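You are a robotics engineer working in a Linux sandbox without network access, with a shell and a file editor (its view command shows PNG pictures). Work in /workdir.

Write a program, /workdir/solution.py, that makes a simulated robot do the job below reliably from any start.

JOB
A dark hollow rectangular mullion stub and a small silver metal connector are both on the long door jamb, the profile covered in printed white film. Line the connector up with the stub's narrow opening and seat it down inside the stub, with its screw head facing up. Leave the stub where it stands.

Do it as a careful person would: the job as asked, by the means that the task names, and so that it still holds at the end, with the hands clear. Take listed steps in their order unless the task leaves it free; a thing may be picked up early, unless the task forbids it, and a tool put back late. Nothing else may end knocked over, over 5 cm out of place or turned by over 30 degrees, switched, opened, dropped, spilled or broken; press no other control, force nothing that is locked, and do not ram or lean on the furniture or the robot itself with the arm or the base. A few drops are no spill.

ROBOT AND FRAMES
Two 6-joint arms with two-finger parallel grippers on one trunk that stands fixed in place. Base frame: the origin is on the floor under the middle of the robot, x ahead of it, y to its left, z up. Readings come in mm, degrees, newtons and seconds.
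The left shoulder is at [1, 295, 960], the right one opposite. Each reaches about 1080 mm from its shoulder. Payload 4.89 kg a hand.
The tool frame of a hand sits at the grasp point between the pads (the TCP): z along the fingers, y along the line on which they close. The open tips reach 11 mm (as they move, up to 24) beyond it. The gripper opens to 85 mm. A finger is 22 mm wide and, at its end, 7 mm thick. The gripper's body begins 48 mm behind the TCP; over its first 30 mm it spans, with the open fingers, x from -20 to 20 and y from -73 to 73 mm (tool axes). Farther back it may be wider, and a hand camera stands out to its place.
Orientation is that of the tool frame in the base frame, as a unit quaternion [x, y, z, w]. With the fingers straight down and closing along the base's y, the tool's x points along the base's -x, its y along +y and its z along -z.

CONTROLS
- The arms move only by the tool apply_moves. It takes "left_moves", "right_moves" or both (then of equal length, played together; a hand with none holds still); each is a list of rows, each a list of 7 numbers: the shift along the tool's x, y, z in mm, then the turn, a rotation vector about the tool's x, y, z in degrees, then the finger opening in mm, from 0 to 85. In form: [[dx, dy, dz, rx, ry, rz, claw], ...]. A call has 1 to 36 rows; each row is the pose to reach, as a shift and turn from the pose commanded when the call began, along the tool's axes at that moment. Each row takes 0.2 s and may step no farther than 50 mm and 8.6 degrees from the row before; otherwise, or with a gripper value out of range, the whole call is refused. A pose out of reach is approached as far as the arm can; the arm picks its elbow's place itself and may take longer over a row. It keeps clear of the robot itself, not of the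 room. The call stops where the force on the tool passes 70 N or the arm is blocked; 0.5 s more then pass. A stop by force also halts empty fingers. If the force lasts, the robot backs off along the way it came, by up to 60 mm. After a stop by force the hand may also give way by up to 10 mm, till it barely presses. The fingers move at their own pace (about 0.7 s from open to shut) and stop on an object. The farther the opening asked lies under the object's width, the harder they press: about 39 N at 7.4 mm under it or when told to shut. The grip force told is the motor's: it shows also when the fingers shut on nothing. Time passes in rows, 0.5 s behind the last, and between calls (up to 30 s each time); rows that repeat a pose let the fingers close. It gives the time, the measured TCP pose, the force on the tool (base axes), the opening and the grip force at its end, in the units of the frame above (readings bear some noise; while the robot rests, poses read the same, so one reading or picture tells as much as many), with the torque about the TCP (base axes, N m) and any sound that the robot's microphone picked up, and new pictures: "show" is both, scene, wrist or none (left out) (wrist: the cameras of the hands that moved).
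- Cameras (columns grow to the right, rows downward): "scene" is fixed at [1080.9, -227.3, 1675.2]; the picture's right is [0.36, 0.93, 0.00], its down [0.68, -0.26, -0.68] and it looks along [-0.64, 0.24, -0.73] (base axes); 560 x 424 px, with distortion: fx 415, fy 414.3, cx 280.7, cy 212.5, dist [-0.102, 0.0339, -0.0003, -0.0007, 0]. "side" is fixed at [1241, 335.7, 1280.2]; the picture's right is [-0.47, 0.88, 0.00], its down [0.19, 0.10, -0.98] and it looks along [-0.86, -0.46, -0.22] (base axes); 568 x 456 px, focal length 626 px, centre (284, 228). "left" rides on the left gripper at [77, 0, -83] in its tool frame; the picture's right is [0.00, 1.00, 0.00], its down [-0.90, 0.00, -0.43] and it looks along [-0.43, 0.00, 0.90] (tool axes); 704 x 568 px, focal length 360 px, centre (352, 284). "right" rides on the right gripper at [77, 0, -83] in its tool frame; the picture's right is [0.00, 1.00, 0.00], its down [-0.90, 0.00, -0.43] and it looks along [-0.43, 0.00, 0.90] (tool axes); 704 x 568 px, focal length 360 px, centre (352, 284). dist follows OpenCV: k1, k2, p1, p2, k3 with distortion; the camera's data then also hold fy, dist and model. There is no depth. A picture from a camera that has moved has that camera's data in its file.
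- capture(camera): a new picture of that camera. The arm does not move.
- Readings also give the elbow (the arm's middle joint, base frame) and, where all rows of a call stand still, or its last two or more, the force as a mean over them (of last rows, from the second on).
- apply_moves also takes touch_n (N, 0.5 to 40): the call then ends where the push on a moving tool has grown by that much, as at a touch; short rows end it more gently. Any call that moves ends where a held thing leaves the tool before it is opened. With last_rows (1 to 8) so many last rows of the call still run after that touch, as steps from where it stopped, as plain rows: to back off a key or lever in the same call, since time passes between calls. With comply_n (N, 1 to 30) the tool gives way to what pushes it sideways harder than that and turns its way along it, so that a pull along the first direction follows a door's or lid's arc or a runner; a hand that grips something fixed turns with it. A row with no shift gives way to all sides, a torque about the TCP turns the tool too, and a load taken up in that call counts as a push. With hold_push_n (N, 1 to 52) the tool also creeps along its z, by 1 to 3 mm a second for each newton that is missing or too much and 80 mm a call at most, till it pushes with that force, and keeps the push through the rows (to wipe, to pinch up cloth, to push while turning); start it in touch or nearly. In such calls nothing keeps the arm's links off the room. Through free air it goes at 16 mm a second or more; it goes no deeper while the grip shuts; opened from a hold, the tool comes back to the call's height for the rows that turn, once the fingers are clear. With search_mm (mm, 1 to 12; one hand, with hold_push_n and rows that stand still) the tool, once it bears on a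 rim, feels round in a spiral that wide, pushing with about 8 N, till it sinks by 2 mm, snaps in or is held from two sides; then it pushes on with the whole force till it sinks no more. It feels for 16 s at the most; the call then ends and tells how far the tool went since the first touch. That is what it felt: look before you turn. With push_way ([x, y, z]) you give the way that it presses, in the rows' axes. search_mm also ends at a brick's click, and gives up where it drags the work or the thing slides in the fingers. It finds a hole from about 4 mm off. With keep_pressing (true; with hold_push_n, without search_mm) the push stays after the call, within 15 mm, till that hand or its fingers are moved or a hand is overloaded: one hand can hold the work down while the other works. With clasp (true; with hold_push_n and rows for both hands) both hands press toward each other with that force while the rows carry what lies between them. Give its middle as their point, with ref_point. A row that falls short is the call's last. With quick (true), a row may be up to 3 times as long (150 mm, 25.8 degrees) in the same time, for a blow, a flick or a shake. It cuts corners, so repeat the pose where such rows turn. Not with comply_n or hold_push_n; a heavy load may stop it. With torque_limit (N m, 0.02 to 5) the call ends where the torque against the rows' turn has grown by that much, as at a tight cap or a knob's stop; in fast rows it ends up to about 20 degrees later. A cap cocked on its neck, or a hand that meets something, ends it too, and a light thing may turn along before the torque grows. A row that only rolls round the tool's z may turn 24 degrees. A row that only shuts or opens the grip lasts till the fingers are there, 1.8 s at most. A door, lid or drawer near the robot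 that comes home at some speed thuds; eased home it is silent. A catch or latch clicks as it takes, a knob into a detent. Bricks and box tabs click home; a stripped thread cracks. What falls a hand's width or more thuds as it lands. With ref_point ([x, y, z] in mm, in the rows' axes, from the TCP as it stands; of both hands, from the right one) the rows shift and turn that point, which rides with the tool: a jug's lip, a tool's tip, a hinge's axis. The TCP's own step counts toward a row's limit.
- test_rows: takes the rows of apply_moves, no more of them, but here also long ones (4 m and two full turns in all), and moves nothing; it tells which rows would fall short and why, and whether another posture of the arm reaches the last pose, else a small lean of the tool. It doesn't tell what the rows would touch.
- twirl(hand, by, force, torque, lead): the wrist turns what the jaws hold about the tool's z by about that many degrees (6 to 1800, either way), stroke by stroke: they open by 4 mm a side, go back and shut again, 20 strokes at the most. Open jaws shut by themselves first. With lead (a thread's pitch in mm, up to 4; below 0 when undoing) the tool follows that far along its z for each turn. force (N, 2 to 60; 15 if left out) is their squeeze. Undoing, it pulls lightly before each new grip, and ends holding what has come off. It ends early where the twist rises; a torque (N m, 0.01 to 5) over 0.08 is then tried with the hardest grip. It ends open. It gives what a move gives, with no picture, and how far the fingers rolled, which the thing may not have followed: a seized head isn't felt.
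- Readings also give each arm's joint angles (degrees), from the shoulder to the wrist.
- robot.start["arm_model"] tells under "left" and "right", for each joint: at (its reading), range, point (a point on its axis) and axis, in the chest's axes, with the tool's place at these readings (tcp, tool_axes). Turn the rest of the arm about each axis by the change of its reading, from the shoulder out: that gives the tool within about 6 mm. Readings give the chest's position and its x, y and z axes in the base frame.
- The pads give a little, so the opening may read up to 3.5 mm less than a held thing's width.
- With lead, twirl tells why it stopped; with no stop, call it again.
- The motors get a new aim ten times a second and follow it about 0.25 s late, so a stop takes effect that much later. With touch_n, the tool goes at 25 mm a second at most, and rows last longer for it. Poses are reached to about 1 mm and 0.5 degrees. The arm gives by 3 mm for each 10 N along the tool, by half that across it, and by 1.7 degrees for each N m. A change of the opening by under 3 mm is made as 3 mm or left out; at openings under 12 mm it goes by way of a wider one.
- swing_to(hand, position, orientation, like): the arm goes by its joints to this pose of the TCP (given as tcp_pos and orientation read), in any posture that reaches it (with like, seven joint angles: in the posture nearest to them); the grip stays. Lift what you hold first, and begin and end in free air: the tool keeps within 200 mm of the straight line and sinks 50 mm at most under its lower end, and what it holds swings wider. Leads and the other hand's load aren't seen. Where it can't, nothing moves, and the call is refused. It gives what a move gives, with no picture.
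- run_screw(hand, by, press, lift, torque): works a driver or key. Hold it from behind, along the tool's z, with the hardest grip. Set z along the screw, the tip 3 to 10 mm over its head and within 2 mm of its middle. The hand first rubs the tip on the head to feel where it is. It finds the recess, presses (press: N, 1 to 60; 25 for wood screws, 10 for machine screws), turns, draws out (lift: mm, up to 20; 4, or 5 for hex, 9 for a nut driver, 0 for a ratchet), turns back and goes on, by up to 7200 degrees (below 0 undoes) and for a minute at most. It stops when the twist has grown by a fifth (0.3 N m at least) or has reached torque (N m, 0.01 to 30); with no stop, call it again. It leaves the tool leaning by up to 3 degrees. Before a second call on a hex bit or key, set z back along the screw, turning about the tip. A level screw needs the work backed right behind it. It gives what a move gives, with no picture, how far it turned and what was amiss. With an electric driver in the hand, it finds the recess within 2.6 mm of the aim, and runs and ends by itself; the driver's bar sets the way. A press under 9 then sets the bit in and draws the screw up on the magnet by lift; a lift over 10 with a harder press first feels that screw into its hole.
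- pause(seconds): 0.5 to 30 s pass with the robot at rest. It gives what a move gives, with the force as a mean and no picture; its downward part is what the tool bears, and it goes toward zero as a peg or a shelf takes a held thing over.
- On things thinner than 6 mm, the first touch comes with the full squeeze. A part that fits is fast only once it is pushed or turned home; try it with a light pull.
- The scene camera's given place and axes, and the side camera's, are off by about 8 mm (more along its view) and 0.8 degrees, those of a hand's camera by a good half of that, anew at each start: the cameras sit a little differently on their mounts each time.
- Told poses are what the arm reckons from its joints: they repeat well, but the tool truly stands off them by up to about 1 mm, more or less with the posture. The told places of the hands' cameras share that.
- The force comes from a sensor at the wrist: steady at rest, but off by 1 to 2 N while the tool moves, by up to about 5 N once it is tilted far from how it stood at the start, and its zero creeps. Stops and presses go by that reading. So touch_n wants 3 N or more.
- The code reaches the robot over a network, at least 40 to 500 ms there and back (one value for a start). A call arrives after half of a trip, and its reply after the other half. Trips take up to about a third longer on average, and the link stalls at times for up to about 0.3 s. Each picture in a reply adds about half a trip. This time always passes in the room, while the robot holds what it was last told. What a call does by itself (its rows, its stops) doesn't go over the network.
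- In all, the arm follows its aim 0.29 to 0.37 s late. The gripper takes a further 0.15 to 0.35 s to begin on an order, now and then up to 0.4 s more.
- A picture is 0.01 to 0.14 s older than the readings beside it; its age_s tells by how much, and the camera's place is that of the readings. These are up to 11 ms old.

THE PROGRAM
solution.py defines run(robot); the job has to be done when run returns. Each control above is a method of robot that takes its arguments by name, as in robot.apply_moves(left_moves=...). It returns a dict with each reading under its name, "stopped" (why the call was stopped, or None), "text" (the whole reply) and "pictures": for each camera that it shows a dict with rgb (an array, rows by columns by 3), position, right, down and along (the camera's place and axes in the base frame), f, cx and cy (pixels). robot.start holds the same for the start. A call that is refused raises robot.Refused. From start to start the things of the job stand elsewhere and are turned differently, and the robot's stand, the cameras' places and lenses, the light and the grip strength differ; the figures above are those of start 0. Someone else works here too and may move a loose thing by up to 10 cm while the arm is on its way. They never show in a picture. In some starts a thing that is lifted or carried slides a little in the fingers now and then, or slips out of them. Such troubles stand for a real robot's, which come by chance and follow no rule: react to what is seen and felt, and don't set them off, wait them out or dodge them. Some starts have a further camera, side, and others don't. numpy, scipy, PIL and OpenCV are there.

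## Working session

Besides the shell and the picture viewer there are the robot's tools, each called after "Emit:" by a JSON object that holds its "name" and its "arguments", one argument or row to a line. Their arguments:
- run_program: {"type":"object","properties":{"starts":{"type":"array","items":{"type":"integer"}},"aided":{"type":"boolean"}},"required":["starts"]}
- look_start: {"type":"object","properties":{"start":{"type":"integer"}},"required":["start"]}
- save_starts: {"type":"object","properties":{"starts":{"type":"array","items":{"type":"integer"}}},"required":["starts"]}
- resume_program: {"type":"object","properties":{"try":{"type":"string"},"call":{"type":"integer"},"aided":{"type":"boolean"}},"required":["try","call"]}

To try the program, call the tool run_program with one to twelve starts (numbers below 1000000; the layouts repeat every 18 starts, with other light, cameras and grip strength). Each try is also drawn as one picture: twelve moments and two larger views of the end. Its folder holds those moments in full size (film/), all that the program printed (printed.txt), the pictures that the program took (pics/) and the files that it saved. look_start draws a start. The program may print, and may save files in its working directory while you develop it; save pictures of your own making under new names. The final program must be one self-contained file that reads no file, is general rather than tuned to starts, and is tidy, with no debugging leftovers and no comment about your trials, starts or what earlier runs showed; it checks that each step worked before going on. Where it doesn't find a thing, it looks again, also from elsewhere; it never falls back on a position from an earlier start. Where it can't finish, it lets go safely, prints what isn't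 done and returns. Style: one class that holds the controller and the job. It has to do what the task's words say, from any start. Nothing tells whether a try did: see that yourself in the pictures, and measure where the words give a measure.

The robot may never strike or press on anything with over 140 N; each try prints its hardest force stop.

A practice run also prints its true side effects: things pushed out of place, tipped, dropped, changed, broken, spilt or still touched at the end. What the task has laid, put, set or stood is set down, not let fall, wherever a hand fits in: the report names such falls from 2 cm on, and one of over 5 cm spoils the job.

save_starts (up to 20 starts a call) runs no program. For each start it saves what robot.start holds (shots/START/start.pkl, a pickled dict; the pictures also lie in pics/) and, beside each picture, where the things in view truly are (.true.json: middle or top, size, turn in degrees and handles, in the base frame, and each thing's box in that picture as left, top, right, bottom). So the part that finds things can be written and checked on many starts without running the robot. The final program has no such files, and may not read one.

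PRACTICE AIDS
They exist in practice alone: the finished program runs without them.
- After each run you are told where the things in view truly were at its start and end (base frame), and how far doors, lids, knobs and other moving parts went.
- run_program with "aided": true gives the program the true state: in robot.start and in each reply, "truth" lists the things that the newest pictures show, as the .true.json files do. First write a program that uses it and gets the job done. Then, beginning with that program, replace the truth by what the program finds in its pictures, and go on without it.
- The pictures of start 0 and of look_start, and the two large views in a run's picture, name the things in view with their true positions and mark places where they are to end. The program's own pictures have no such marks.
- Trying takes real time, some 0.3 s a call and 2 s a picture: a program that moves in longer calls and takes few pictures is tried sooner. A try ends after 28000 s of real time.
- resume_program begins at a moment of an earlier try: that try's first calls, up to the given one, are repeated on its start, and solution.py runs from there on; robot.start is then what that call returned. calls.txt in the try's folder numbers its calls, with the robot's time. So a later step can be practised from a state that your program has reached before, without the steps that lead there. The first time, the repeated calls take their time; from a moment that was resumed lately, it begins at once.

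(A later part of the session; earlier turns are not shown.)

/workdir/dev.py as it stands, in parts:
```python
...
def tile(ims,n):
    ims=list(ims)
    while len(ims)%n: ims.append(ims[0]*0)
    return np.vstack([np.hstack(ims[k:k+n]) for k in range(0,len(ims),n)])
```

View /workdir/v/a.png

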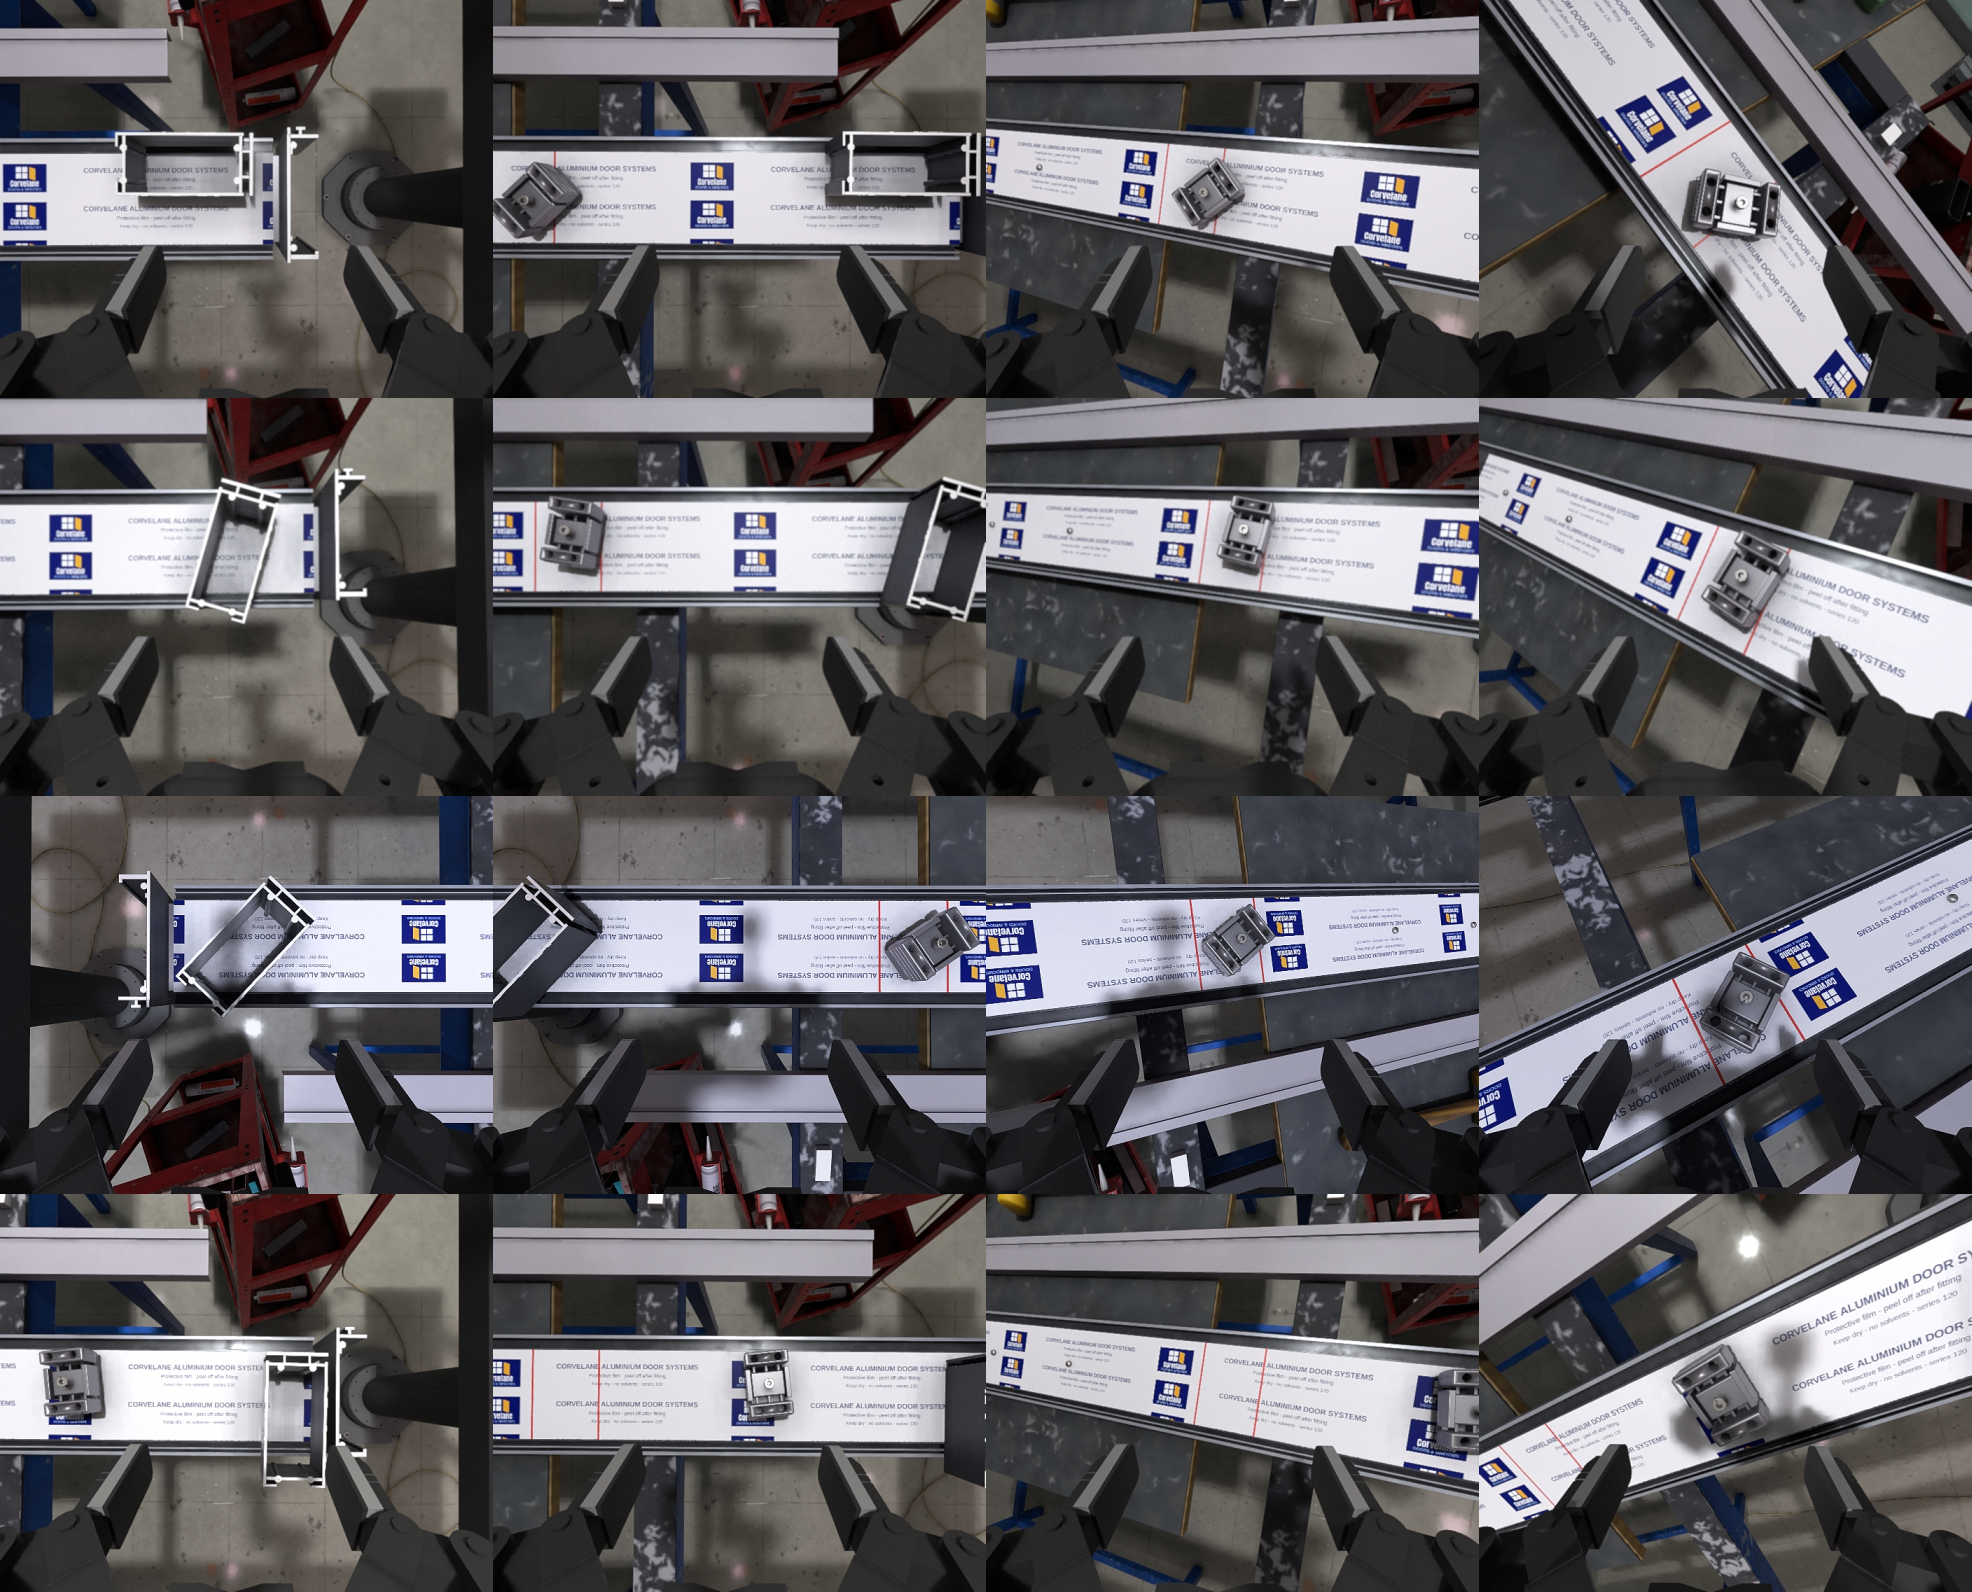

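Emit:
{"name": "run_program", "arguments": {
  "starts": [0,3,6,7,8,10,13,14,15,16,17,22],
  "aided": true
}}

```text
start 0: the program ran to its end; ended at 84 s after 35 calls; force stops 0; side effects: none; picture: runs/008_start0/film.png
truly, at the start (base frame, mm): mullion connector middle [825.0, -8.0, 990.0], turned 79.0 degrees; short mullion stub bore top [600.0, 14.0, 975.0], turned 108.0 degrees; jamb end channel middle [524.0, -2.0, 959.0], slid to 7.0 (shut 0.0, open 20.0); short mullion stub middle [599.0, 18.0, 997.0], turned 108.0 degrees
truly, at the end (base frame, mm): mullion connector middle [825.0, -8.0, 990.0], turned 79.0 degrees; short mullion stub bore top [600.0, 14.0, 975.0], turned 108.0 degrees; short mullion stub middle [599.0, 18.0, 997.0], turned 108.0 degrees; jamb end channel middle [524.0, -2.0, 959.0], slid to 7.0 (shut 0.0, open 20.0); first connector far cheek middle [807.0, -5.0, 992.0], slid to 3.2 (shut 0.0, open 3.0); first connector screw middle [825.0, -8.0, 1004.0], turned to 1800.0 degrees (shut 0.0, open 1800.0); first connector near cheek middle [843.0, -12.0, 992.0], slid to 3.2 (shut 0.0, open 3.0)
truly, parts that move: jamb end channel slides from 0 (shut) to 20 (open) mm: 7 at the start, 7 to 7 on the way, 7 at the end; first connector far cheek slides from 0 (shut) to 3 (open) mm: 3.2 at the start, 3.2 to 3.2 on the way, 3.2 at the end; first connector screw turns from 0 (shut) to 1800 (open) degrees: 1800 at the start, 1800 to 1800 on the way, 1800 at the end; first connector near cheek slides from 0 (shut) to 3 (open) mm: 3.2 at the start, 3.2 to 3.2 on the way, 3.2 at the end

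start 3: the program ran to its end; ended at 69 s after 35 calls; force stops 0; side effects: none; picture: runs/008_start3/film.png
truly, at the start (base frame, mm): mullion connector middle [882.0, 16.0, 990.0], turned 139.0 degrees; short mullion stub middle [612.0, 4.0, 997.0], turned -102.0 degrees; jamb end channel middle [574.0, -2.0, 959.0], slid to 7.0 (shut 0.0, open 20.0)
truly, at the end (base frame, mm): mullion connector middle [882.0, 16.0, 990.0], turned 139.0 degrees; short mullion stub bore top [613.0, 8.0, 975.0], turned -102.0 degrees; short mullion stub middle [612.0, 4.0, 997.0], turned -102.0 degrees; jamb end channel middle [574.0, -2.0, 959.0], slid to 7.0 (shut 0.0, open 20.0); first connector far cheek middle [870.0, 2.0, 992.0], slid to 3.2 (shut 0.0, open 3.0); first connector screw middle [882.0, 16.0, 1004.0], turned to 1800.0 degrees (shut 0.0, open 1800.0); first connector near cheek middle [894.0, 30.0, 992.0], slid to 3.2 (shut 0.0, open 3.0)
truly, parts that move: jamb end channel slides from 0 (shut) to 20 (open) mm: 7 at the start, 7 to 7 on the way, 7 at the end; first connector far cheek slides from 0 (shut) to 3 (open) mm: 3.2 at the start, 3.2 to 3.2 on the way, 3.2 at the end; first connector screw turns from 0 (shut) to 1800 (open) degrees: 1800 at the start, 1800 to 1800 on the way, 1800 at the end; first connector near cheek slides from 0 (shut) to 3 (open) mm: 3.2 at the start, 3.2 to 3.2 on the way, 3.2 at the end; first connector screw shank slides from 0 (shut) to 4 (open) mm: 4 at the start, 4 to 4 on the way, 4 at the end

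start 6: the program ran to its end; ended at 82 s after 33 calls; force stops 0; side effects: none; picture: runs/008_start6/film.png
truly, at the start (base frame, mm): mullion connector middle [905.0, 41.0, 990.0], turned -116.0 degrees; short mullion stub bore top [698.0, 61.0, 975.0], turned -73.0 degrees; jamb end channel middle [524.0, 48.0, 959.0], slid to 7.0 (shut 0.0, open 20.0); short mullion stub middle [699.0, 57.0, 997.0], turned -73.0 degrees
truly, at the end (base frame, mm): mullion connector middle [905.0, 41.0, 990.0], turned -116.0 degrees; short mullion stub bore top [698.0, 61.0, 975.0], turned -73.0 degrees; short mullion stub middle [699.0, 57.0, 997.0], turned -73.0 degrees; first connector near cheek middle [888.0, 49.0, 992.0], slid to 3.2 (shut 0.0, open 3.0); first connector screw middle [905.0, 41.0, 1004.0], turned to 1800.0 degrees (shut 0.0, open 1800.0); jamb end channel middle [524.0, 48.0, 959.0], slid to 7.0 (shut 0.0, open 20.0); first connector far cheek middle [922.0, 33.0, 992.0], slid to 3.2 (shut 0.0, open 3.0); white wedge middle [890.0, -200.0, 935.0], turned -90.0 degrees
truly, parts that move: jamb end channel slides from 0 (shut) to 20 (open) mm: 7 at the start, 7 to 7 on the way, 7 at the end; first connector near cheek slides from 0 (shut) to 3 (open) mm: 3.2 at the start, 3.2 to 3.2 on the way, 3.2 at the end; first connector screw turns from 0 (shut) to 1800 (open) degrees: 1800 at the start, 1800 to 1800 on the way, 1800 at the end; first connector far cheek slides from 0 (shut) to 3 (open) mm: 3.2 at the start, 3.2 to 3.2 on the way, 3.2 at the end

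start 7: the program ran to its end; ended at 68 s after 30 calls; force stops 0; side effects: none; picture: runs/008_start7/film.png
truly, at the start (base frame, mm): mullion connector middle [902.0, -39.0, 990.0], turned -157.0 degrees; short mullion stub bore top [747.0, -52.0, 975.0], turned 84.0 degrees; jamb end channel middle [524.0, -52.0, 959.0], slid to 7.0 (shut 0.0, open 20.0); short mullion stub middle [747.0, -48.0, 997.0], turned 84.0 degrees
truly, at the end (base frame, mm): mullion connector middle [902.0, -39.0, 990.0], turned -157.0 degrees; short mullion stub bore top [747.0, -52.0, 975.0], turned 84.0 degrees; short mullion stub middle [747.0, -48.0, 997.0], turned 84.0 degrees; first connector screw middle [902.0, -39.0, 1004.0], turned to 1800.0 degrees (shut 0.0, open 1800.0); first connector near cheek middle [895.0, -22.0, 992.0], slid to 3.2 (shut 0.0, open 3.0); first connector far cheek middle [909.0, -56.0, 992.0], slid to 3.2 (shut 0.0, open 3.0); jamb end channel middle [524.0, -52.0, 959.0], slid to 7.0 (shut 0.0, open 20.0); white wedge middle [890.0, -300.0, 935.0], turned -90.0 degrees
truly, parts that move: jamb end channel slides from 0 (shut) to 20 (open) mm: 7 at the start, 7 to 7 on the way, 7 at the end; first connector near cheek slides from 0 (shut) to 3 (open) mm: 3.2 at the start, 3.2 to 3.2 on the way, 3.2 at the end; first connector screw turns from 0 (shut) to 1800 (open) degrees: 1800 at the start, 1800 to 1800 on the way, 1800 at the end; first connector far cheek slides from 0 (shut) to 3 (open) mm: 3.2 at the start, 3.2 to 3.2 on the way, 3.2 at the end

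start 8: the program ran to its end; ended at 49 s after 29 calls; force stops 0; side effects: none; picture: runs/008_start8/film.png
truly, at the start (base frame, mm): mullion connector middle [900.0, -27.0, 990.0], turned 166.0 degrees; short mullion stub bore top [631.0, -5.0, 975.0], turned -21.0 degrees; jamb end channel middle [524.0, -2.0, 959.0], slid to 7.0 (shut 0.0, open 20.0); short mullion stub middle [635.0, -6.0, 997.0], turned -21.0 degrees; driver bit middle [533.0, -377.0, 810.0], turned 4.0 degrees; driver bit middle [533.0, -388.0, 810.0], turned 4.0 degrees; short black offcut middle [584.0, -372.0, 812.0], turned 16.0 degrees; small bit box middle [533.0, -383.0, 807.0], turned -86.0 degrees; tall white offcut middle [561.0, -419.0, 815.0], turned -71.0 degrees; long grey offcut middle [425.0, -401.0, 805.0], turned -80.0 degrees; teal tapping block middle [616.0, -389.0, 813.0], turned -70.0 degrees
truly, at the end (base frame, mm): mullion connector middle [900.0, -27.0, 990.0], turned 166.0 degrees; short mullion stub bore top [631.0, -5.0, 975.0], turned -21.0 degrees; short mullion stub middle [635.0, -6.0, 997.0], turned -21.0 degrees; jamb end channel middle [524.0, -2.0, 959.0], slid to 7.0 (shut 0.0, open 20.0); first connector screw middle [900.0, -27.0, 1004.0], turned to 1800.0 degrees (shut 0.0, open 1800.0); first connector far cheek middle [896.0, -45.0, 992.0], slid to 3.2 (shut 0.0, open 3.0); first connector near cheek middle [904.0, -9.0, 992.0], slid to 3.2 (shut 0.0, open 3.0); white wedge middle [890.0, -250.0, 935.0], turned -90.0 degrees
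truly, parts that move: jamb end channel slides from 0 (shut) to 20 (open) mm: 7 at the start, 7 to 7 on the way, 7 at the end; first connector screw turns from 0 (shut) to 1800 (open) degrees: 1800 at the start, 1800 to 1800 on the way, 1800 at the end; first connector near cheek slides from 0 (shut) to 3 (open) mm: 3.2 at the start, 3.2 to 3.2 on the way, 3.2 at the end; first connector far cheek slides from 0 (shut) to 3 (open) mm: 3.2 at the start, 3.2 to 3.2 on the way, 3.2 at the end; first connector screw shank slides from 0 (shut) to 4 (open) mm: 4 at the start, 4 to 4 on the way, 4 at the end

start 10: the program ran to its end; ended at 57 s after 30 calls; force stops 0; side effects: none; picture: runs/008_start10/film.png
truly, at the start (base frame, mm): mullion connector middle [751.0, -49.0, 990.0], turned -21.0 degrees; short mullion stub bore top [633.0, -32.0, 975.0], turned -146.0 degrees; short mullion stub middle [630.0, -34.0, 997.0], turned -146.0 degrees; jamb end channel middle [524.0, -52.0, 959.0], slid to 7.0 (shut 0.0, open 20.0); first connector screw middle [751.0, -49.0, 1004.0], turned to 1800.0 degrees (shut 0.0, open 1800.0); first connector far cheek middle [758.0, -32.0, 992.0], slid to 3.2 (shut 0.0, open 3.0); first connector near cheek middle [744.0, -67.0, 992.0], slid to 3.2 (shut 0.0, open 3.0)
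truly, at the end (base frame, mm): mullion connector middle [751.0, -49.0, 990.0], turned -21.0 degrees; short mullion stub bore top [633.0, -32.0, 975.0], turned -146.0 degrees; short mullion stub middle [630.0, -34.0, 997.0], turned -146.0 degrees; first connector screw middle [751.0, -49.0, 1004.0], turned to 1800.0 degrees (shut 0.0, open 1800.0); first connector near cheek middle [744.0, -67.0, 992.0], slid to 3.2 (shut 0.0, open 3.0); first connector far cheek middle [758.0, -32.0, 992.0], slid to 3.2 (shut 0.0, open 3.0); jamb end channel middle [524.0, -52.0, 959.0], slid to 7.0 (shut 0.0, open 20.0); white wedge middle [890.0, -300.0, 935.0], turned -90.0 degrees
truly, parts that move: jamb end channel slides from 0 (shut) to 20 (open) mm: 7 at the start, 7 to 7 on the way, 7 at the end; first connector screw turns from 0 (shut) to 1800 (open) degrees: 1800 at the start, 1800 to 1800 on the way, 1800 at the end; first connector far cheek slides from 0 (shut) to 3 (open) mm: 3.2 at the start, 3.2 to 3.2 on the way, 3.2 at the end; first connector near cheek slides from 0 (shut) to 3 (open) mm: 3.2 at the start, 3.2 to 3.2 on the way, 3.2 at the end

start 13: the program ran to its end; ended at 64 s after 31 calls; force stops 0; side effects: none; picture: runs/008_start13/film.png
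truly, at the start (base frame, mm): mullion connector middle [940.0, 3.0, 990.0], turned -85.0 degrees; short mullion stub bore top [703.0, 18.0, 975.0], turned 1.0 degrees; jamb end channel middle [574.0, -2.0, 959.0], slid to 7.0 (shut 0.0, open 20.0); short mullion stub middle [707.0, 18.0, 997.0], turned 1.0 degrees
truly, at the end (base frame, mm): mullion connector middle [940.0, 3.0, 990.0], turned -85.0 degrees; short mullion stub bore top [703.0, 18.0, 975.0], turned 1.0 degrees; short mullion stub middle [707.0, 18.0, 997.0], turned 1.0 degrees; jamb end channel middle [574.0, -2.0, 959.0], slid to 7.0 (shut 0.0, open 20.0); first connector near cheek middle [921.0, 1.0, 992.0], slid to 3.2 (shut 0.0, open 3.0); first connector screw middle [940.0, 3.0, 1004.0], turned to 1800.0 degrees (shut 0.0, open 1800.0); first connector far cheek middle [959.0, 4.0, 992.0], slid to 3.2 (shut 0.0, open 3.0); white wedge middle [940.0, -250.0, 935.0], turned -90.0 degrees
truly, parts that move: jamb end channel slides from 0 (shut) to 20 (open) mm: 7 at the start, 7 to 7 on the way, 7 at the end; first connector near cheek slides from 0 (shut) to 3 (open) mm: 3.2 at the start, 3.2 to 3.2 on the way, 3.2 at the end; first connector screw turns from 0 (shut) to 1800 (open) degrees: 1800 at the start, 1800 to 1800 on the way, 1800 at the end; first connector far cheek slides from 0 (shut) to 3 (open) mm: 3.2 at the start, 3.2 to 3.2 on the way, 3.2 at the end

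start 14: the program ran to its end; ended at 74 s after 34 calls; force stops 0; side effects: none; picture: runs/008_start14/film.png
truly, at the start (base frame, mm): mullion connector middle [960.0, 79.0, 990.0], turned -83.0 degrees; short mullion stub bore top [840.0, 60.0, 975.0], turned -156.0 degrees; jamb end channel middle [524.0, 48.0, 959.0], slid to 7.0 (shut 0.0, open 20.0); driver bit middle [533.0, -327.0, 810.0], turned 4.0 degrees
truly, at the end (base frame, mm): mullion connector middle [960.0, 79.0, 990.0], turned -83.0 degrees; short mullion stub bore top [840.0, 60.0, 975.0], turned -156.0 degrees; short mullion stub middle [836.0, 58.0, 997.0], turned -156.0 degrees; first connector near cheek middle [942.0, 77.0, 992.0], slid to 3.2 (shut 0.0, open 3.0); first connector screw middle [960.0, 79.0, 1004.0], turned to 1800.0 degrees (shut 0.0, open 1800.0); first connector far cheek middle [978.0, 81.0, 992.0], slid to 3.2 (shut 0.0, open 3.0); jamb end channel middle [524.0, 48.0, 959.0], slid to 7.0 (shut 0.0, open 20.0); white wedge middle [890.0, -200.0, 935.0], turned -90.0 degrees; front jamb screw middle [1200.0, 50.0, 964.0], turned -90.0 degrees
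truly, parts that move: jamb end channel slides from 0 (shut) to 20 (open) mm: 7 at the start, 7 to 7 on the way, 7 at the end; first connector near cheek slides from 0 (shut) to 3 (open) mm: 3.2 at the start, 3.2 to 3.2 on the way, 3.2 at the end; first connector screw turns from 0 (shut) to 1800 (open) degrees: 1800 at the start, 1800 to 1800 on the way, 1800 at the end; first connector far cheek slides from 0 (shut) to 3 (open) mm: 3.2 at the start, 3.2 to 3.2 on the way, 3.2 at the end

start 15: the program ran to its end; ended at 69 s after 31 calls; force stops 0; side effects: none; picture: runs/008_start15/film.png
truly, at the start (base frame, mm): mullion connector middle [946.0, 69.0, 990.0], turned 122.0 degrees; short mullion stub bore top [651.0, 57.0, 975.0], turned -148.0 degrees; jamb end channel middle [574.0, 48.0, 959.0], slid to 7.0 (shut 0.0, open 20.0); short mullion stub middle [648.0, 55.0, 997.0], turned -148.0 degrees
truly, at the end (base frame, mm): mullion connector middle [946.0, 69.0, 990.0], turned 122.0 degrees; short mullion stub bore top [651.0, 57.0, 975.0], turned -148.0 degrees; short mullion stub middle [648.0, 55.0, 997.0], turned -148.0 degrees; jamb end channel middle [574.0, 48.0, 959.0], slid to 7.0 (shut 0.0, open 20.0); first connector far cheek middle [930.0, 59.0, 992.0], slid to 3.2 (shut 0.0, open 3.0); first connector screw middle [946.0, 69.0, 1004.0], turned to 1800.0 degrees (shut 0.0, open 1800.0); first connector near cheek middle [962.0, 79.0, 992.0], slid to 3.2 (shut 0.0, open 3.0); white wedge middle [940.0, -200.0, 935.0], turned -90.0 degrees
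truly, parts that move: jamb end channel slides from 0 (shut) to 20 (open) mm: 7 at the start, 7 to 7 on the way, 7 at the end; first connector far cheek slides from 0 (shut) to 3 (open) mm: 3.2 at the start, 3.2 to 3.2 on the way, 3.2 at the end; first connector screw turns from 0 (shut) to 1800 (open) degrees: 1800 at the start, 1800 to 1800 on the way, 1800 at the end; first connector near cheek slides from 0 (shut) to 3 (open) mm: 3.2 at the start, 3.2 to 3.2 on the way, 3.2 at the end; steel air screwdriver direction switch slides from 0 (shut) to 12 (open) mm: 0 at the start, 0 to 0 on the way, 0 at the end

start 16: the program ran to its end; ended at 44 s after 28 calls; force stops 0; side effects: none; picture: runs/008_start16/film.png
truly, at the start (base frame, mm): mullion connector middle [968.0, 10.0, 990.0], turned 103.0 degrees; short mullion stub bore top [640.0, 4.0, 975.0], turned 7.0 degrees; jamb end channel middle [524.0, -2.0, 959.0], slid to 7.0 (shut 0.0, open 20.0); short mullion stub middle [644.0, 5.0, 997.0], turned 7.0 degrees
truly, at the end (base frame, mm): mullion connector middle [968.0, 10.0, 990.0], turned 103.0 degrees; short mullion stub bore top [640.0, 4.0, 975.0], turned 7.0 degrees; short mullion stub middle [644.0, 5.0, 997.0], turned 7.0 degrees; jamb end channel middle [524.0, -2.0, 959.0], slid to 7.0 (shut 0.0, open 20.0); first connector far cheek middle [950.0, 6.0, 992.0], slid to 3.2 (shut 0.0, open 3.0); first connector screw middle [968.0, 10.0, 1004.0], turned to 1800.0 degrees (shut 0.0, open 1800.0); first connector near cheek middle [986.0, 14.0, 992.0], slid to 3.2 (shut 0.0, open 3.0); white wedge middle [890.0, -250.0, 935.0], turned -90.0 degrees
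truly, parts that move: jamb end channel slides from 0 (shut) to 20 (open) mm: 7 at the start, 7 to 7 on the way, 7 at the end; first connector far cheek slides from 0 (shut) to 3 (open) mm: 3.2 at the start, 3.2 to 3.2 on the way, 3.2 at the end; first connector screw turns from 0 (shut) to 1800 (open) degrees: 1800 at the start, 1800 to 1800 on the way, 1800 at the end; first connector near cheek slides from 0 (shut) to 3 (open) mm: 3.2 at the start, 3.2 to 3.2 on the way, 3.2 at the end

start 17: the program ran to its end; ended at 49 s after 27 calls; force stops 0; side effects: none; picture: runs/008_start17/film.png
truly, at the start (base frame, mm): mullion connector middle [959.0, 38.0, 990.0], turned -11.0 degrees; short mullion stub bore top [611.0, -20.0, 975.0], turned 180.0 degrees; short mullion stub middle [607.0, -20.0, 997.0], turned 180.0 degrees; jamb end channel middle [524.0, -2.0, 959.0], slid to 7.0 (shut 0.0, open 20.0)
truly, at the end (base frame, mm): mullion connector middle [959.0, 38.0, 990.0], turned -11.0 degrees; short mullion stub bore top [611.0, -20.0, 975.0], turned 180.0 degrees; short mullion stub middle [607.0, -20.0, 997.0], turned 180.0 degrees; jamb end channel middle [524.0, -2.0, 959.0], slid to 7.0 (shut 0.0, open 20.0); first connector near cheek middle [955.0, 20.0, 992.0], slid to 3.2 (shut 0.0, open 3.0); first connector screw middle [959.0, 38.0, 1004.0], turned to 1800.0 degrees (shut 0.0, open 1800.0); first connector far cheek middle [963.0, 56.0, 992.0], slid to 3.2 (shut 0.0, open 3.0); white wedge middle [890.0, -250.0, 935.0], turned -90.0 degrees
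truly, parts that move: jamb end channel slides from 0 (shut) to 20 (open) mm: 7 at the start, 7 to 7 on the way, 7 at the end; first connector screw turns from 0 (shut) to 1800 (open) degrees: 1800 at the start, 1800 to 1800 on the way, 1800 at the end; first connector near cheek slides from 0 (shut) to 3 (open) mm: 3.2 at the start, 3.2 to 3.2 on the way, 3.2 at the end; first connector far cheek slides from 0 (shut) to 3 (open) mm: 3.2 at the start, 3.2 to 3.2 on the way, 3.2 at the end

start 22: the program ran to its end; ended at 46 s after 27 calls; force stops 0; side effects: none; picture: runs/008_start22/film.png
truly, at the start (base frame, mm): mullion connector middle [736.0, -28.0, 990.0], turned 17.0 degrees; short mullion stub bore top [591.0, 9.0, 975.0], turned 154.0 degrees; short mullion stub middle [587.0, 11.0, 997.0], turned 154.0 degrees; jamb end channel middle [524.0, -2.0, 959.0], slid to 7.0 (shut 0.0, open 20.0); first connector screw middle [736.0, -28.0, 1004.0], turned to 1800.0 degrees (shut 0.0, open 1800.0); first connector near cheek middle [742.0, -46.0, 992.0], slid to 3.2 (shut 0.0, open 3.0); first connector far cheek middle [730.0, -10.0, 992.0], slid to 3.2 (shut 0.0, open 3.0); driver bit middle [533.0, -377.0, 810.0], turned 4.0 degrees; short black offcut middle [584.0, -372.0, 812.0], turned 16.0 degrees; driver bit middle [533.0, -388.0, 810.0], turned 4.0 degrees; small bit box middle [533.0, -383.0, 807.0], turned -86.0 degrees; tall white offcut middle [561.0, -419.0, 815.0], turned -71.0 degrees; teal tapping block middle [616.0, -389.0, 813.0], turned -70.0 degrees; long grey offcut middle [425.0, -401.0, 805.0], turned -80.0 degrees; tall white offcut middle [577.0, -446.0, 815.0], turned -71.0 degrees
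truly, at the end (base frame, mm): mullion connector middle [736.0, -28.0, 990.0], turned 17.0 degrees; short mullion stub bore top [591.0, 9.0, 975.0], turned 154.0 degrees; short mullion stub middle [587.0, 11.0, 997.0], turned 154.0 degrees; jamb end channel middle [524.0, -2.0, 959.0], slid to 7.0 (shut 0.0, open 20.0); first connector screw middle [736.0, -28.0, 1004.0], turned to 1800.0 degrees (shut 0.0, open 1800.0); first connector far cheek middle [730.0, -10.0, 992.0], slid to 3.2 (shut 0.0, open 3.0); first connector near cheek middle [742.0, -46.0, 992.0], slid to 3.2 (shut 0.0, open 3.0); white wedge middle [890.0, -250.0, 935.0], turned -90.0 degrees
truly, parts that move: jamb end channel slides from 0 (shut) to 20 (open) mm: 7 at the start, 7 to 7 on the way, 7 at the end; first connector screw turns from 0 (shut) to 1800 (open) degrees: 1800 at the start, 1800 to 1800 on the way, 1800 at the end; first connector near cheek slides from 0 (shut) to 3 (open) mm: 3.2 at the start, 3.2 to 3.2 on the way, 3.2 at the end; first connector far cheek slides from 0 (shut) to 3 (open) mm: 3.2 at the start, 3.2 to 3.2 on the way, 3.2 at the end
```

```bash
cd /workdir; cat runs/008_*/printed.txt | cut -c1-300; cat > vis.py <<'EOF'
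from types import SimpleNamespace
import cv2, numpy as np
from scipy.spatial.transform import Rotation as Rot

def line(a, b, bright=(0, 0, 0), n=8):
    a, b = np.array(a, float), np.array(b, float)
    s = (np.arange(n) + 0.5)[:, None] / n
    return np.hstack([a + s * (b - a), np.tile((b - a) / np.linalg.norm(b - a), (n, 1)), np.tile(bright, (n, 1))])

def arc(centre, r, start=0, end=360, bright=0, n=8):
    a = np.radians(start + (end - start) * (np.arange(n) + 0.5) / n)
    out = np.stack([np.cos(a), np.sin(a), 0 * a], 1)
    return np.hstack([centre + r * out, np.cross([0, 0, 1], out), bright * out])

def mirror(rows, axis):
    flip = np.tile(np.where(np.arange(3) == axis, -1, 1), rows.shape[1] // 3)
    return np.vstack([rows, rows * flip])

def shape(edges, boxes):
    b = np.asarray(boxes, float).reshape(-1, 2, 3)
    return SimpleNamespace(p=edges[:, :3], t=edges[:, 3:6], bright=edges[:, 6:], lo=b.min(1), hi=b.max(1))

SD = dict(yo=27, yi=24.4, x0=-53.8, x1=-51.9, x2=-47.8, x3=-45.5, pl=-46.8, pr=48.9, py=14, r=3, x4=50.7, x5=53, x6=54.3, x7=59.4, x8=62.2, rib0=10, rib1=12, lip=15, h=45)
def stub_shape(d=SD):
    d = SimpleNamespace(**d); h = d.h
    X, Y = np.array([1, 0, 0]), np.array([0, 1, 0])
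    def along(y, a, b, br, n, z=h): return line((a, y, z), (b, y, z), br * Y, n)
    def across(x, a, b, br, n, z=h): return line((x, a, z), (x, b, z), br * X, n)
    e = [along(d.yo, d.x0, d.x6, -1, 26), along(d.yi, d.x3, d.x4, 1, 24),
         across(d.x3, 0, 10, -1, 3), across(d.x3, 18, 24, -1, 2), across(d.x2, 0, 10, 1, 3), across(d.x2, 18, 24, 1, 2),
         across(d.x4, 0, 10, 1, 3), across(d.x4, 18, 24, 1, 2), across(d.x5, 0, 9, -1, 2), across(d.x5, 13, 24, -1, 3),
         across(d.x7, 0, 9, 1, 2), across(d.x7, 13, 27, 1, 4), across(d.x8, 0, 27, -1, 7),
         across(d.x0, 15, 27, 1, 3), across(d.x1, 15, 24, -1, 2),
         along(d.rib0, 54, 58.5, 1, 1), along(d.rib1, 54, 58.5, -1, 1),
         arc((d.pl, d.py, h), d.r, -55, 55, -1, 2), arc((d.pr, d.py, h), d.r, 80, 280, -1, 4),
         along(d.yo, d.x0, d.x6, 1, 10, 0), along(d.yi, d.x3, d.x4, -1, 10, 0),
         across(d.x8, 0, 27, 1, 3, 0), across(d.x3, 0, 10, 1, 1, 0), across(d.x4, 0, 10, -1, 1, 0)]
    b = np.array([[d.x0, d.yi, 0, d.x6, d.yo, h], [d.x2, -1, 0, d.x3, d.yo, h], [d.x4, -1, 0, d.x5, d.yo, h],
                  [d.x7, -1, 0, d.x8, d.yo, h], [d.x0, d.lip, 0, d.x1, d.yo, h]])
    return shape(mirror(np.vstack(e), 1), mirror(b, 1))

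CD = dict(xo=31, xi=19.3, yo=21, zt=30, xto=30, xti=20.5, yto=20, hx=25, hy=11.5, hr=3.5, cx=14.5, cyi=16.5, cyo=21, cz=27, mx=11, my=14.5, mz=18, sr=5, sz=30, zb=0, zs=28.5)
def conn_shape(d=CD):
    d = SimpleNamespace(**d); t = d.zt
    e = [line((d.xto, 0, t), (d.xto, 19, t), n=6), line((d.xti, 0, t), (d.xti, 19, t), n=6), line((21, d.yto, t), (29, d.yto, t), n=3),
         arc((d.hx, d.hy, t), d.hr, bright=1, n=6), arc((0, 0, d.sz), d.sr, 0, 90, n=3),
         line((0, d.cyi, d.cz), (14, d.cyi, d.cz), n=4), line((0, d.cyo, d.cz), (14, d.cyo, d.cz), n=4), line((d.cx, 17, d.cz), (d.cx, 20.5, d.cz), n=1),
         line((d.mx, 0, d.mz), (d.mx, 14, d.mz), n=4), line((0, d.my, d.mz), (10.5, d.my, d.mz), n=3),
         line((d.xo, 0, d.zb), (d.xo, 19, d.zb), n=5), line((21, d.yo, d.zb), (29, d.yo, d.zb), n=2),
         line((d.xo - .5, d.yo - .5, 2), (d.xo - .5, d.yo - .5, 28), n=5), line((d.xi + .5, d.yo - .5, 2), (d.xi + .5, d.yo - .5, 28), n=3)]
    b = np.array([[d.xi + .8, -1, 0, d.xo - .8, d.yo - .8, t], [-1, d.cyi, 6, d.cx, d.cyo, d.cz], [-1, -1, 6, d.mx, d.my, d.mz]])
    return shape(mirror(mirror(np.vstack(e), 0), 1), mirror(mirror(b, 0), 1))

def tip_z(w):
    return np.sqrt(57.5 ** 2 - (w / 2 - 5.5) ** 2) - 33

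FD = dict(x=11, yi=0, yo=7, t=0, root=-37.5, xf=-11, tl=0)
def finger_shape(w, d=FD):
    d = SimpleNamespace(**d); y, z = w / 2, tip_z(w)
    e = [line((d.x, y + d.yi + d.tl, z - 35), (d.x, y + d.yi - d.tl, z - 4), n=12), line((d.x, y + d.yo + d.tl, z - 35), (d.x, y + d.yo - d.tl, z - 4), n=12),
         line((d.xf, y + d.yi + d.tl, z - 35), (d.xf, y + d.yi - d.tl, z - 4), n=12), line((-7, y + d.yi - d.tl, z + d.t), (7, y + d.yi - d.tl, z + d.t), n=6),
         line((d.x, y + 1, z + d.root), (d.x, y + 6, z + d.root), n=3), line((-9, y + d.yi + d.tl, z + d.root), (9, y + d.yi + d.tl, z + d.root), n=5)]
    b = np.array([[-11, y, z - 37.5, 11, y + 7, z]])
    return shape(mirror(np.vstack(e), 1), mirror(b, 1))

def make_view(pic, rec=None, hand=None):
    img = cv2.GaussianBlur(np.sqrt(pic['rgb'].astype(np.float32) + 8), (0, 0), 0.8)
    u, _, vt = np.linalg.svd(np.array([pic['right'], pic['down'], pic['along']], float))
    v = SimpleNamespace(img=img, rgb=pic['rgb'], pos=np.array(pic['position'], float), R=u @ vt, f=pic['f'], c=np.array([pic['cx'], pic['cy']]))
    if rec is not None:
        v.tp = np.array(rec[hand + '_tcp_pos']); v.tR = Rot.from_quat(rec[hand + '_orientation']).as_matrix(); v.w = rec[hand + '_gripper_width']
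    return v

def rotv(r): return cv2.Rodrigues(np.radians(np.asarray(r, float)))[0]

def camera(v, fix):
    return v.pos + fix[:3] @ v.R, rotv(fix[3:]) @ v.R

def project(v, cam, X):
    c = (X - cam[0]) @ cam[1].T
    return v.f * c[..., :2] / np.maximum(c[..., 2:], 1) + v.c

def hidden(eye, P, lo, hi, slack=0.4):
    d = (P - eye)[:, None]
    d = np.where(np.abs(d) < 1e-6, 1e-6, d)
    a, b = (lo + slack - eye) / d, (hi - slack - eye) / d
    near, far = np.minimum(a, b).max(2), np.maximum(a, b).min(2)
    return ((near < far) & (near < 1) & (far > 0)).any(1)

def hand_boxes(w):
    y, z = w / 2, tip_z(w)
    b = mirror(np.array([[-12, y - 1, z - 38, 12, y + 8, z + 1], [-10, y, z - 40, 10, y + 16, z - 6], [-20, y - 6, z - 70, 20, y + 33, z - 38], [-36, -1, -140, 36, 60, -62]]), 1).reshape(-1, 2, 3)
    return b.min(1), b.max(1)

def seen(v, cam, sh, R, t, own_hand=True):
    P = sh.p @ R.T + t
    ok = ~hidden((cam[0] - t) @ R, sh.p, sh.lo, sh.hi)
    if own_hand and hasattr(v, 'tp'):
        ok &= ~hidden((cam[0] - v.tp) @ v.tR, (P - v.tp) @ v.tR, *hand_boxes(v.w))
    q = project(v, cam, P)
    tang = project(v, cam, P + sh.t @ R.T) - q
    L = np.linalg.norm(tang, axis=1)
    scale = v.f / np.linalg.norm(P - cam[0], axis=1)
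    ok &= (L > 0.25 * scale) & (q > 4).all(1) & (q < np.array(v.img.shape[1::-1]) - 5).all(1)
    tang /= np.maximum(L, 1e-9)[:, None]
    nrm = tang[:, ::-1] * [-1, 1]
    sign = np.sign(((project(v, cam, P + sh.bright @ R.T) - q) * nrm).sum(1))
    i = np.flatnonzero(ok)
    return i, q[i], tang[i], nrm[i], sign[i]

def match(v, q, tang, nrm, sign, sigma):
    r = int(np.ceil(2.5 * sigma)) + 1
    s = np.arange(-r - 1, r + 1) + 0.5
    g = q[:, None, None] + s[None, None, :, None] * nrm[:, None, None] + np.array([-1.5, 0, 1.5])[None, :, None, None] * tang[:, None, None]
    g = g.reshape(len(q), -1, 2).astype(np.float32)
    I = cv2.remap(v.img, g[..., 0], g[..., 1], cv2.INTER_LINEAR, borderMode=cv2.BORDER_REPLICATE).reshape(len(q), 3, len(s), 3)
    dn = np.diff(I.mean(1), axis=1)
    dt = (I[:, 2] - I[:, 0]) / 3; dt = (dt[:, 1:] + dt[:, :-1]) / 2
    m = np.sqrt((dn ** 2).mean(2))
    good = np.clip((m ** 2 - 3 * (dt ** 2).mean(2)) / (m ** 2 + 0.15 ** 2), 0, 1)
    good *= sign[:, None] * dn.sum(2) >= 0
    a, b, c = m[:, :-2], m[:, 1:-1], m[:, 2:]
    peak = (b >= a) & (b > c)
    off = np.arange(-r + 1, r) + np.where(peak, 0.5 * (a - c) / np.minimum(a - 2 * b + c, -1e-9), 0)
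    score = peak * good[:, 1:-1] * np.exp(-0.5 * (off / sigma) ** 2)
    k = score.argmax(1); j = np.arange(len(q))
    return off[j, k], score[j, k]

def fit(items, x0, prior, sigmas=(5, 4, 3, 2, 1.5, 1, 1), centre=None):
    """items(x) -> list of (view, cam, shape, R, t, own_hand)"""
    x = np.array(x0, float); centre = x.copy() if centre is None else centre; prior = np.asarray(prior, float)
    free = np.flatnonzero(prior > 0)
    for sg in sigmas:
        obs = []; Q = []
        for v, cam, sh, R, t, oh in items(x):
            i, q, tang, nrm, sign = seen(v, cam, sh, R, t, oh)
            if not len(i): obs.append((i, nrm, np.zeros(0), np.zeros(0))); Q.append((0, 0)); continue
            off, sc = match(v, q, tang, nrm, sign, sg)
            obs.append((i, nrm, (q * nrm).sum(1) + off, sc)); Q.append((sc.mean(), len(i)))
        def res(x):
            return np.concatenate([(project(v, cam, sh.p[i] @ R.T + t) * n).sum(1) - d for (v, cam, sh, R, t, _), (i, n, d, _) in zip(items(x), obs)])
        w = np.concatenate([o[3] for o in obs]); r = res(x)
        J = np.stack([(res(x + 0.01 * np.eye(len(x))[k]) - r) / 0.01 for k in free], 1)
        dx = np.zeros(len(free))
        for _ in range(4):
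            e = r + J @ dx
            ww = w / (1 + (e / (0.7 * sg)) ** 2) / sg ** 2
            H = J.T @ (J * ww[:, None]) + np.diag(prior[free] ** -2)
            dx = -np.linalg.solve(H, J.T @ (ww * r) + (x - centre)[free] / prior[free] ** 2)
        x[free] += dx
    return x, Q, H

def yawR(a):
    return rotv([0, 0, a])

def draw(v, cam, sh, R, t, oh=True, im=None, k=3, col=None):
    if im is None: im = cv2.resize(v.rgb[:, :, ::-1].copy(), None, fx=k, fy=k, interpolation=cv2.INTER_CUBIC)
    i, q, tang, nrm, sign = seen(v, cam, sh, R, t, oh)
    if len(i):
        off, sc = match(v, q, tang, nrm, sign, 1.)
        for a, b, s in zip(q, tang, sc):
            p0, p1 = ((a + .5 - b) * k - .5) * 16, ((a + .5 + b) * k - .5) * 16
            cv2.line(im, tuple(p0.astype(int)), tuple(p1.astype(int)), col or (0, int(255 * s), int(255 * (1 - s))), 1, cv2.LINE_AA, 4)
    return im
EOF
cat > data.py <<'EOF'
import pickle,glob,re
from vis import *
def load(path):
    L=pickle.load(open(path,'rb')); th={}
    for l in L:
        for t in l[2].get('truth',[]): th[t['name']]=t
    V=[]
    for tag,h,rec in L[1:]:
        v=make_view(rec['pictures'][h],rec,h); v.tag=tag; V.append(v)
    b=th['short mullion stub bore']; c=th['mullion connector']
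    return V,np.array([*b['top'][:2],b['yaw']]),np.array([*c['centre'][:2],c['yaw']]),th
SETS=sorted(glob.glob('runs/00[78]_start*/log.pkl'))
EOF
cat > cal1.py <<'EOF'
from data import *
import time
S=stub_shape(); out={}
for p in SETS:
    V,st,co,th=load(p); t0=time.time()
    W=[v for v in V if v.tag=='stub']+V[:1]
    # per view offsets first
    def items(x): return [(v,camera(v,x[:6]),S,yawR(x[9]),x[6:9],True) for v in W]
    x,Q,H=fit(items,[0]*6+[st[0],st[1],975,st[2]],[4,4,4,.5,.5,.5,1,1,.3,1],sigmas=(12,10,8,7,6,5,4,3,2,1.5,1,1))
    x,Q,H=fit(items,x,[10,10,10,1,1,1,10,10,5,10],sigmas=(2,1.5,1,1))
    print(p[5:17],x[:6].round(2),(x[6:]-[st[0],st[1],975,st[2]]).round(2),[round(float(q[0]),2) for q in Q],round(time.time()-t0,1))
    out[p]=x
pickle.dump(out,open('cal1.pkl','wb'))
EOF
python3 cal1.py
```

```text
007_start1/l [-2.49 -0.82  1.35  0.23  0.42  0.05] [ 0.77 -0.64 -0.28 -0.28] [0.74, 0.71, 0.76, 0.72, 0.66] 0.1
007_start11/ [ 1.95  2.12  4.22 -0.23  0.34 -0.27] [-0.76 -1.21 -0.71 -0.53] [0.76, 0.66, 0.72, 0.68, 0.74] 0.1
007_start12/ [ 3.19 -2.14 -3.06 -0.38 -0.24  0.02] [-0.85  0.5  -1.   -0.52] [0.72, 0.63, 0.68, 0.67, 0.72] 0.1
007_start2/l [-1.45  4.3   2.3   0.4  -0.14  0.03] [ 0.55 -0.67 -0.27 -0.59] [0.75, 0.74, 0.76, 0.77, 0.75] 0.1
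007_start5/l [ 0.9   1.72 -4.49  0.04 -0.28  0.14] [ 0.19  0.67 -0.85 -0.08] [0.61, 0.6, 0.55, 0.55, 0.63] 0.2
007_start9/l [ 4.62 -1.6  -2.72  0.61  0.09 -0.44] [-0.86  0.6  -1.09  0.39] [0.57, 0.57, 0.65, 0.6, 0.58] 0.1
008_start0/l [-2.86 -1.26 -1.85 -0.28 -0.57  0.08] [ 0.46 -1.3  -0.5  -0.41] [0.68, 0.74, 0.68, 0.77, 0.69] 0.1
008_start10/ [ 2.79 -1.78  3.59  0.43 -0.55 -0.39] [ 1.34  0.53 -0.16  0.05] [0.61, 0.67, 0.65, 0.64, 0.6] 0.1
008_start13/ [-0.45  2.29 -0.79  0.13 -0.23  0.42] [-1.18 -0.23 -1.98  0.32] [0.65, 0.65, 0.57, 0.65, 0.62] 0.1
008_start14/ [-0.72 -1.12  1.1   0.58  0.22  0.04] [0.58 2.17 0.96 0.17] [0.66, 0.66, 0.71, 0.63, 0.66] 0.1
008_start15/ [-0.95 -0.84  6.35 -0.09  0.2  -0.63] [ 0.82  0.35 -1.57 -0.65] [0.55, 0.44, 0.64, 0.57, 0.68] 0.2
008_start16/ [-0.83  4.63 -0.27  0.33 -0.4   0.91] [-1.28  0.46  0.67  1.13] [0.55, 0.58, 0.62, 0.58, 0.67] 0.1
008_start17/ [ 1.67  3.55 -0.79 -0.22 -0.27 -0.9 ] [ 0.91  0.28 -0.52 -0.45] [0.73, 0.69, 0.74, 0.71, 0.72] 0.2
008_start22/ [-3.2  -0.88 10.94  0.13  0.14 -0.28] [ 0.31 -0.9  -0.57  0.2 ] [0.69, 0.69, 0.67, 0.66, 0.76] 0.1
008_start3/l [ -3.25   0.63 -10.43   0.3   -0.4    0.28] [-1.29  1.87  4.14  0.42] [0.62, 0.75, 0.72, 0.76, 0.76] 0.1
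008_start6/l [-7.66 -2.11 -1.04 -0.06 -0.19  0.13] [-0.51  0.5   0.92  0.68] [0.66, 0.7, 0.64, 0.71, 0.65] 0.1
008_start7/l [  2.69  -0.92 -11.61   0.21   0.3   -0.2 ] [-1.17 -1.95 -0.91 -0.08] [0.69, 0.64, 0.72, 0.68, 0.6] 0.1
008_start8/l [-3.39  1.69  1.42  0.16  0.06 -0.11] [-0.76  0.99 -1.01  0.71] [0.62, 0.62, 0.64, 0.64, 0.67] 0.1
```

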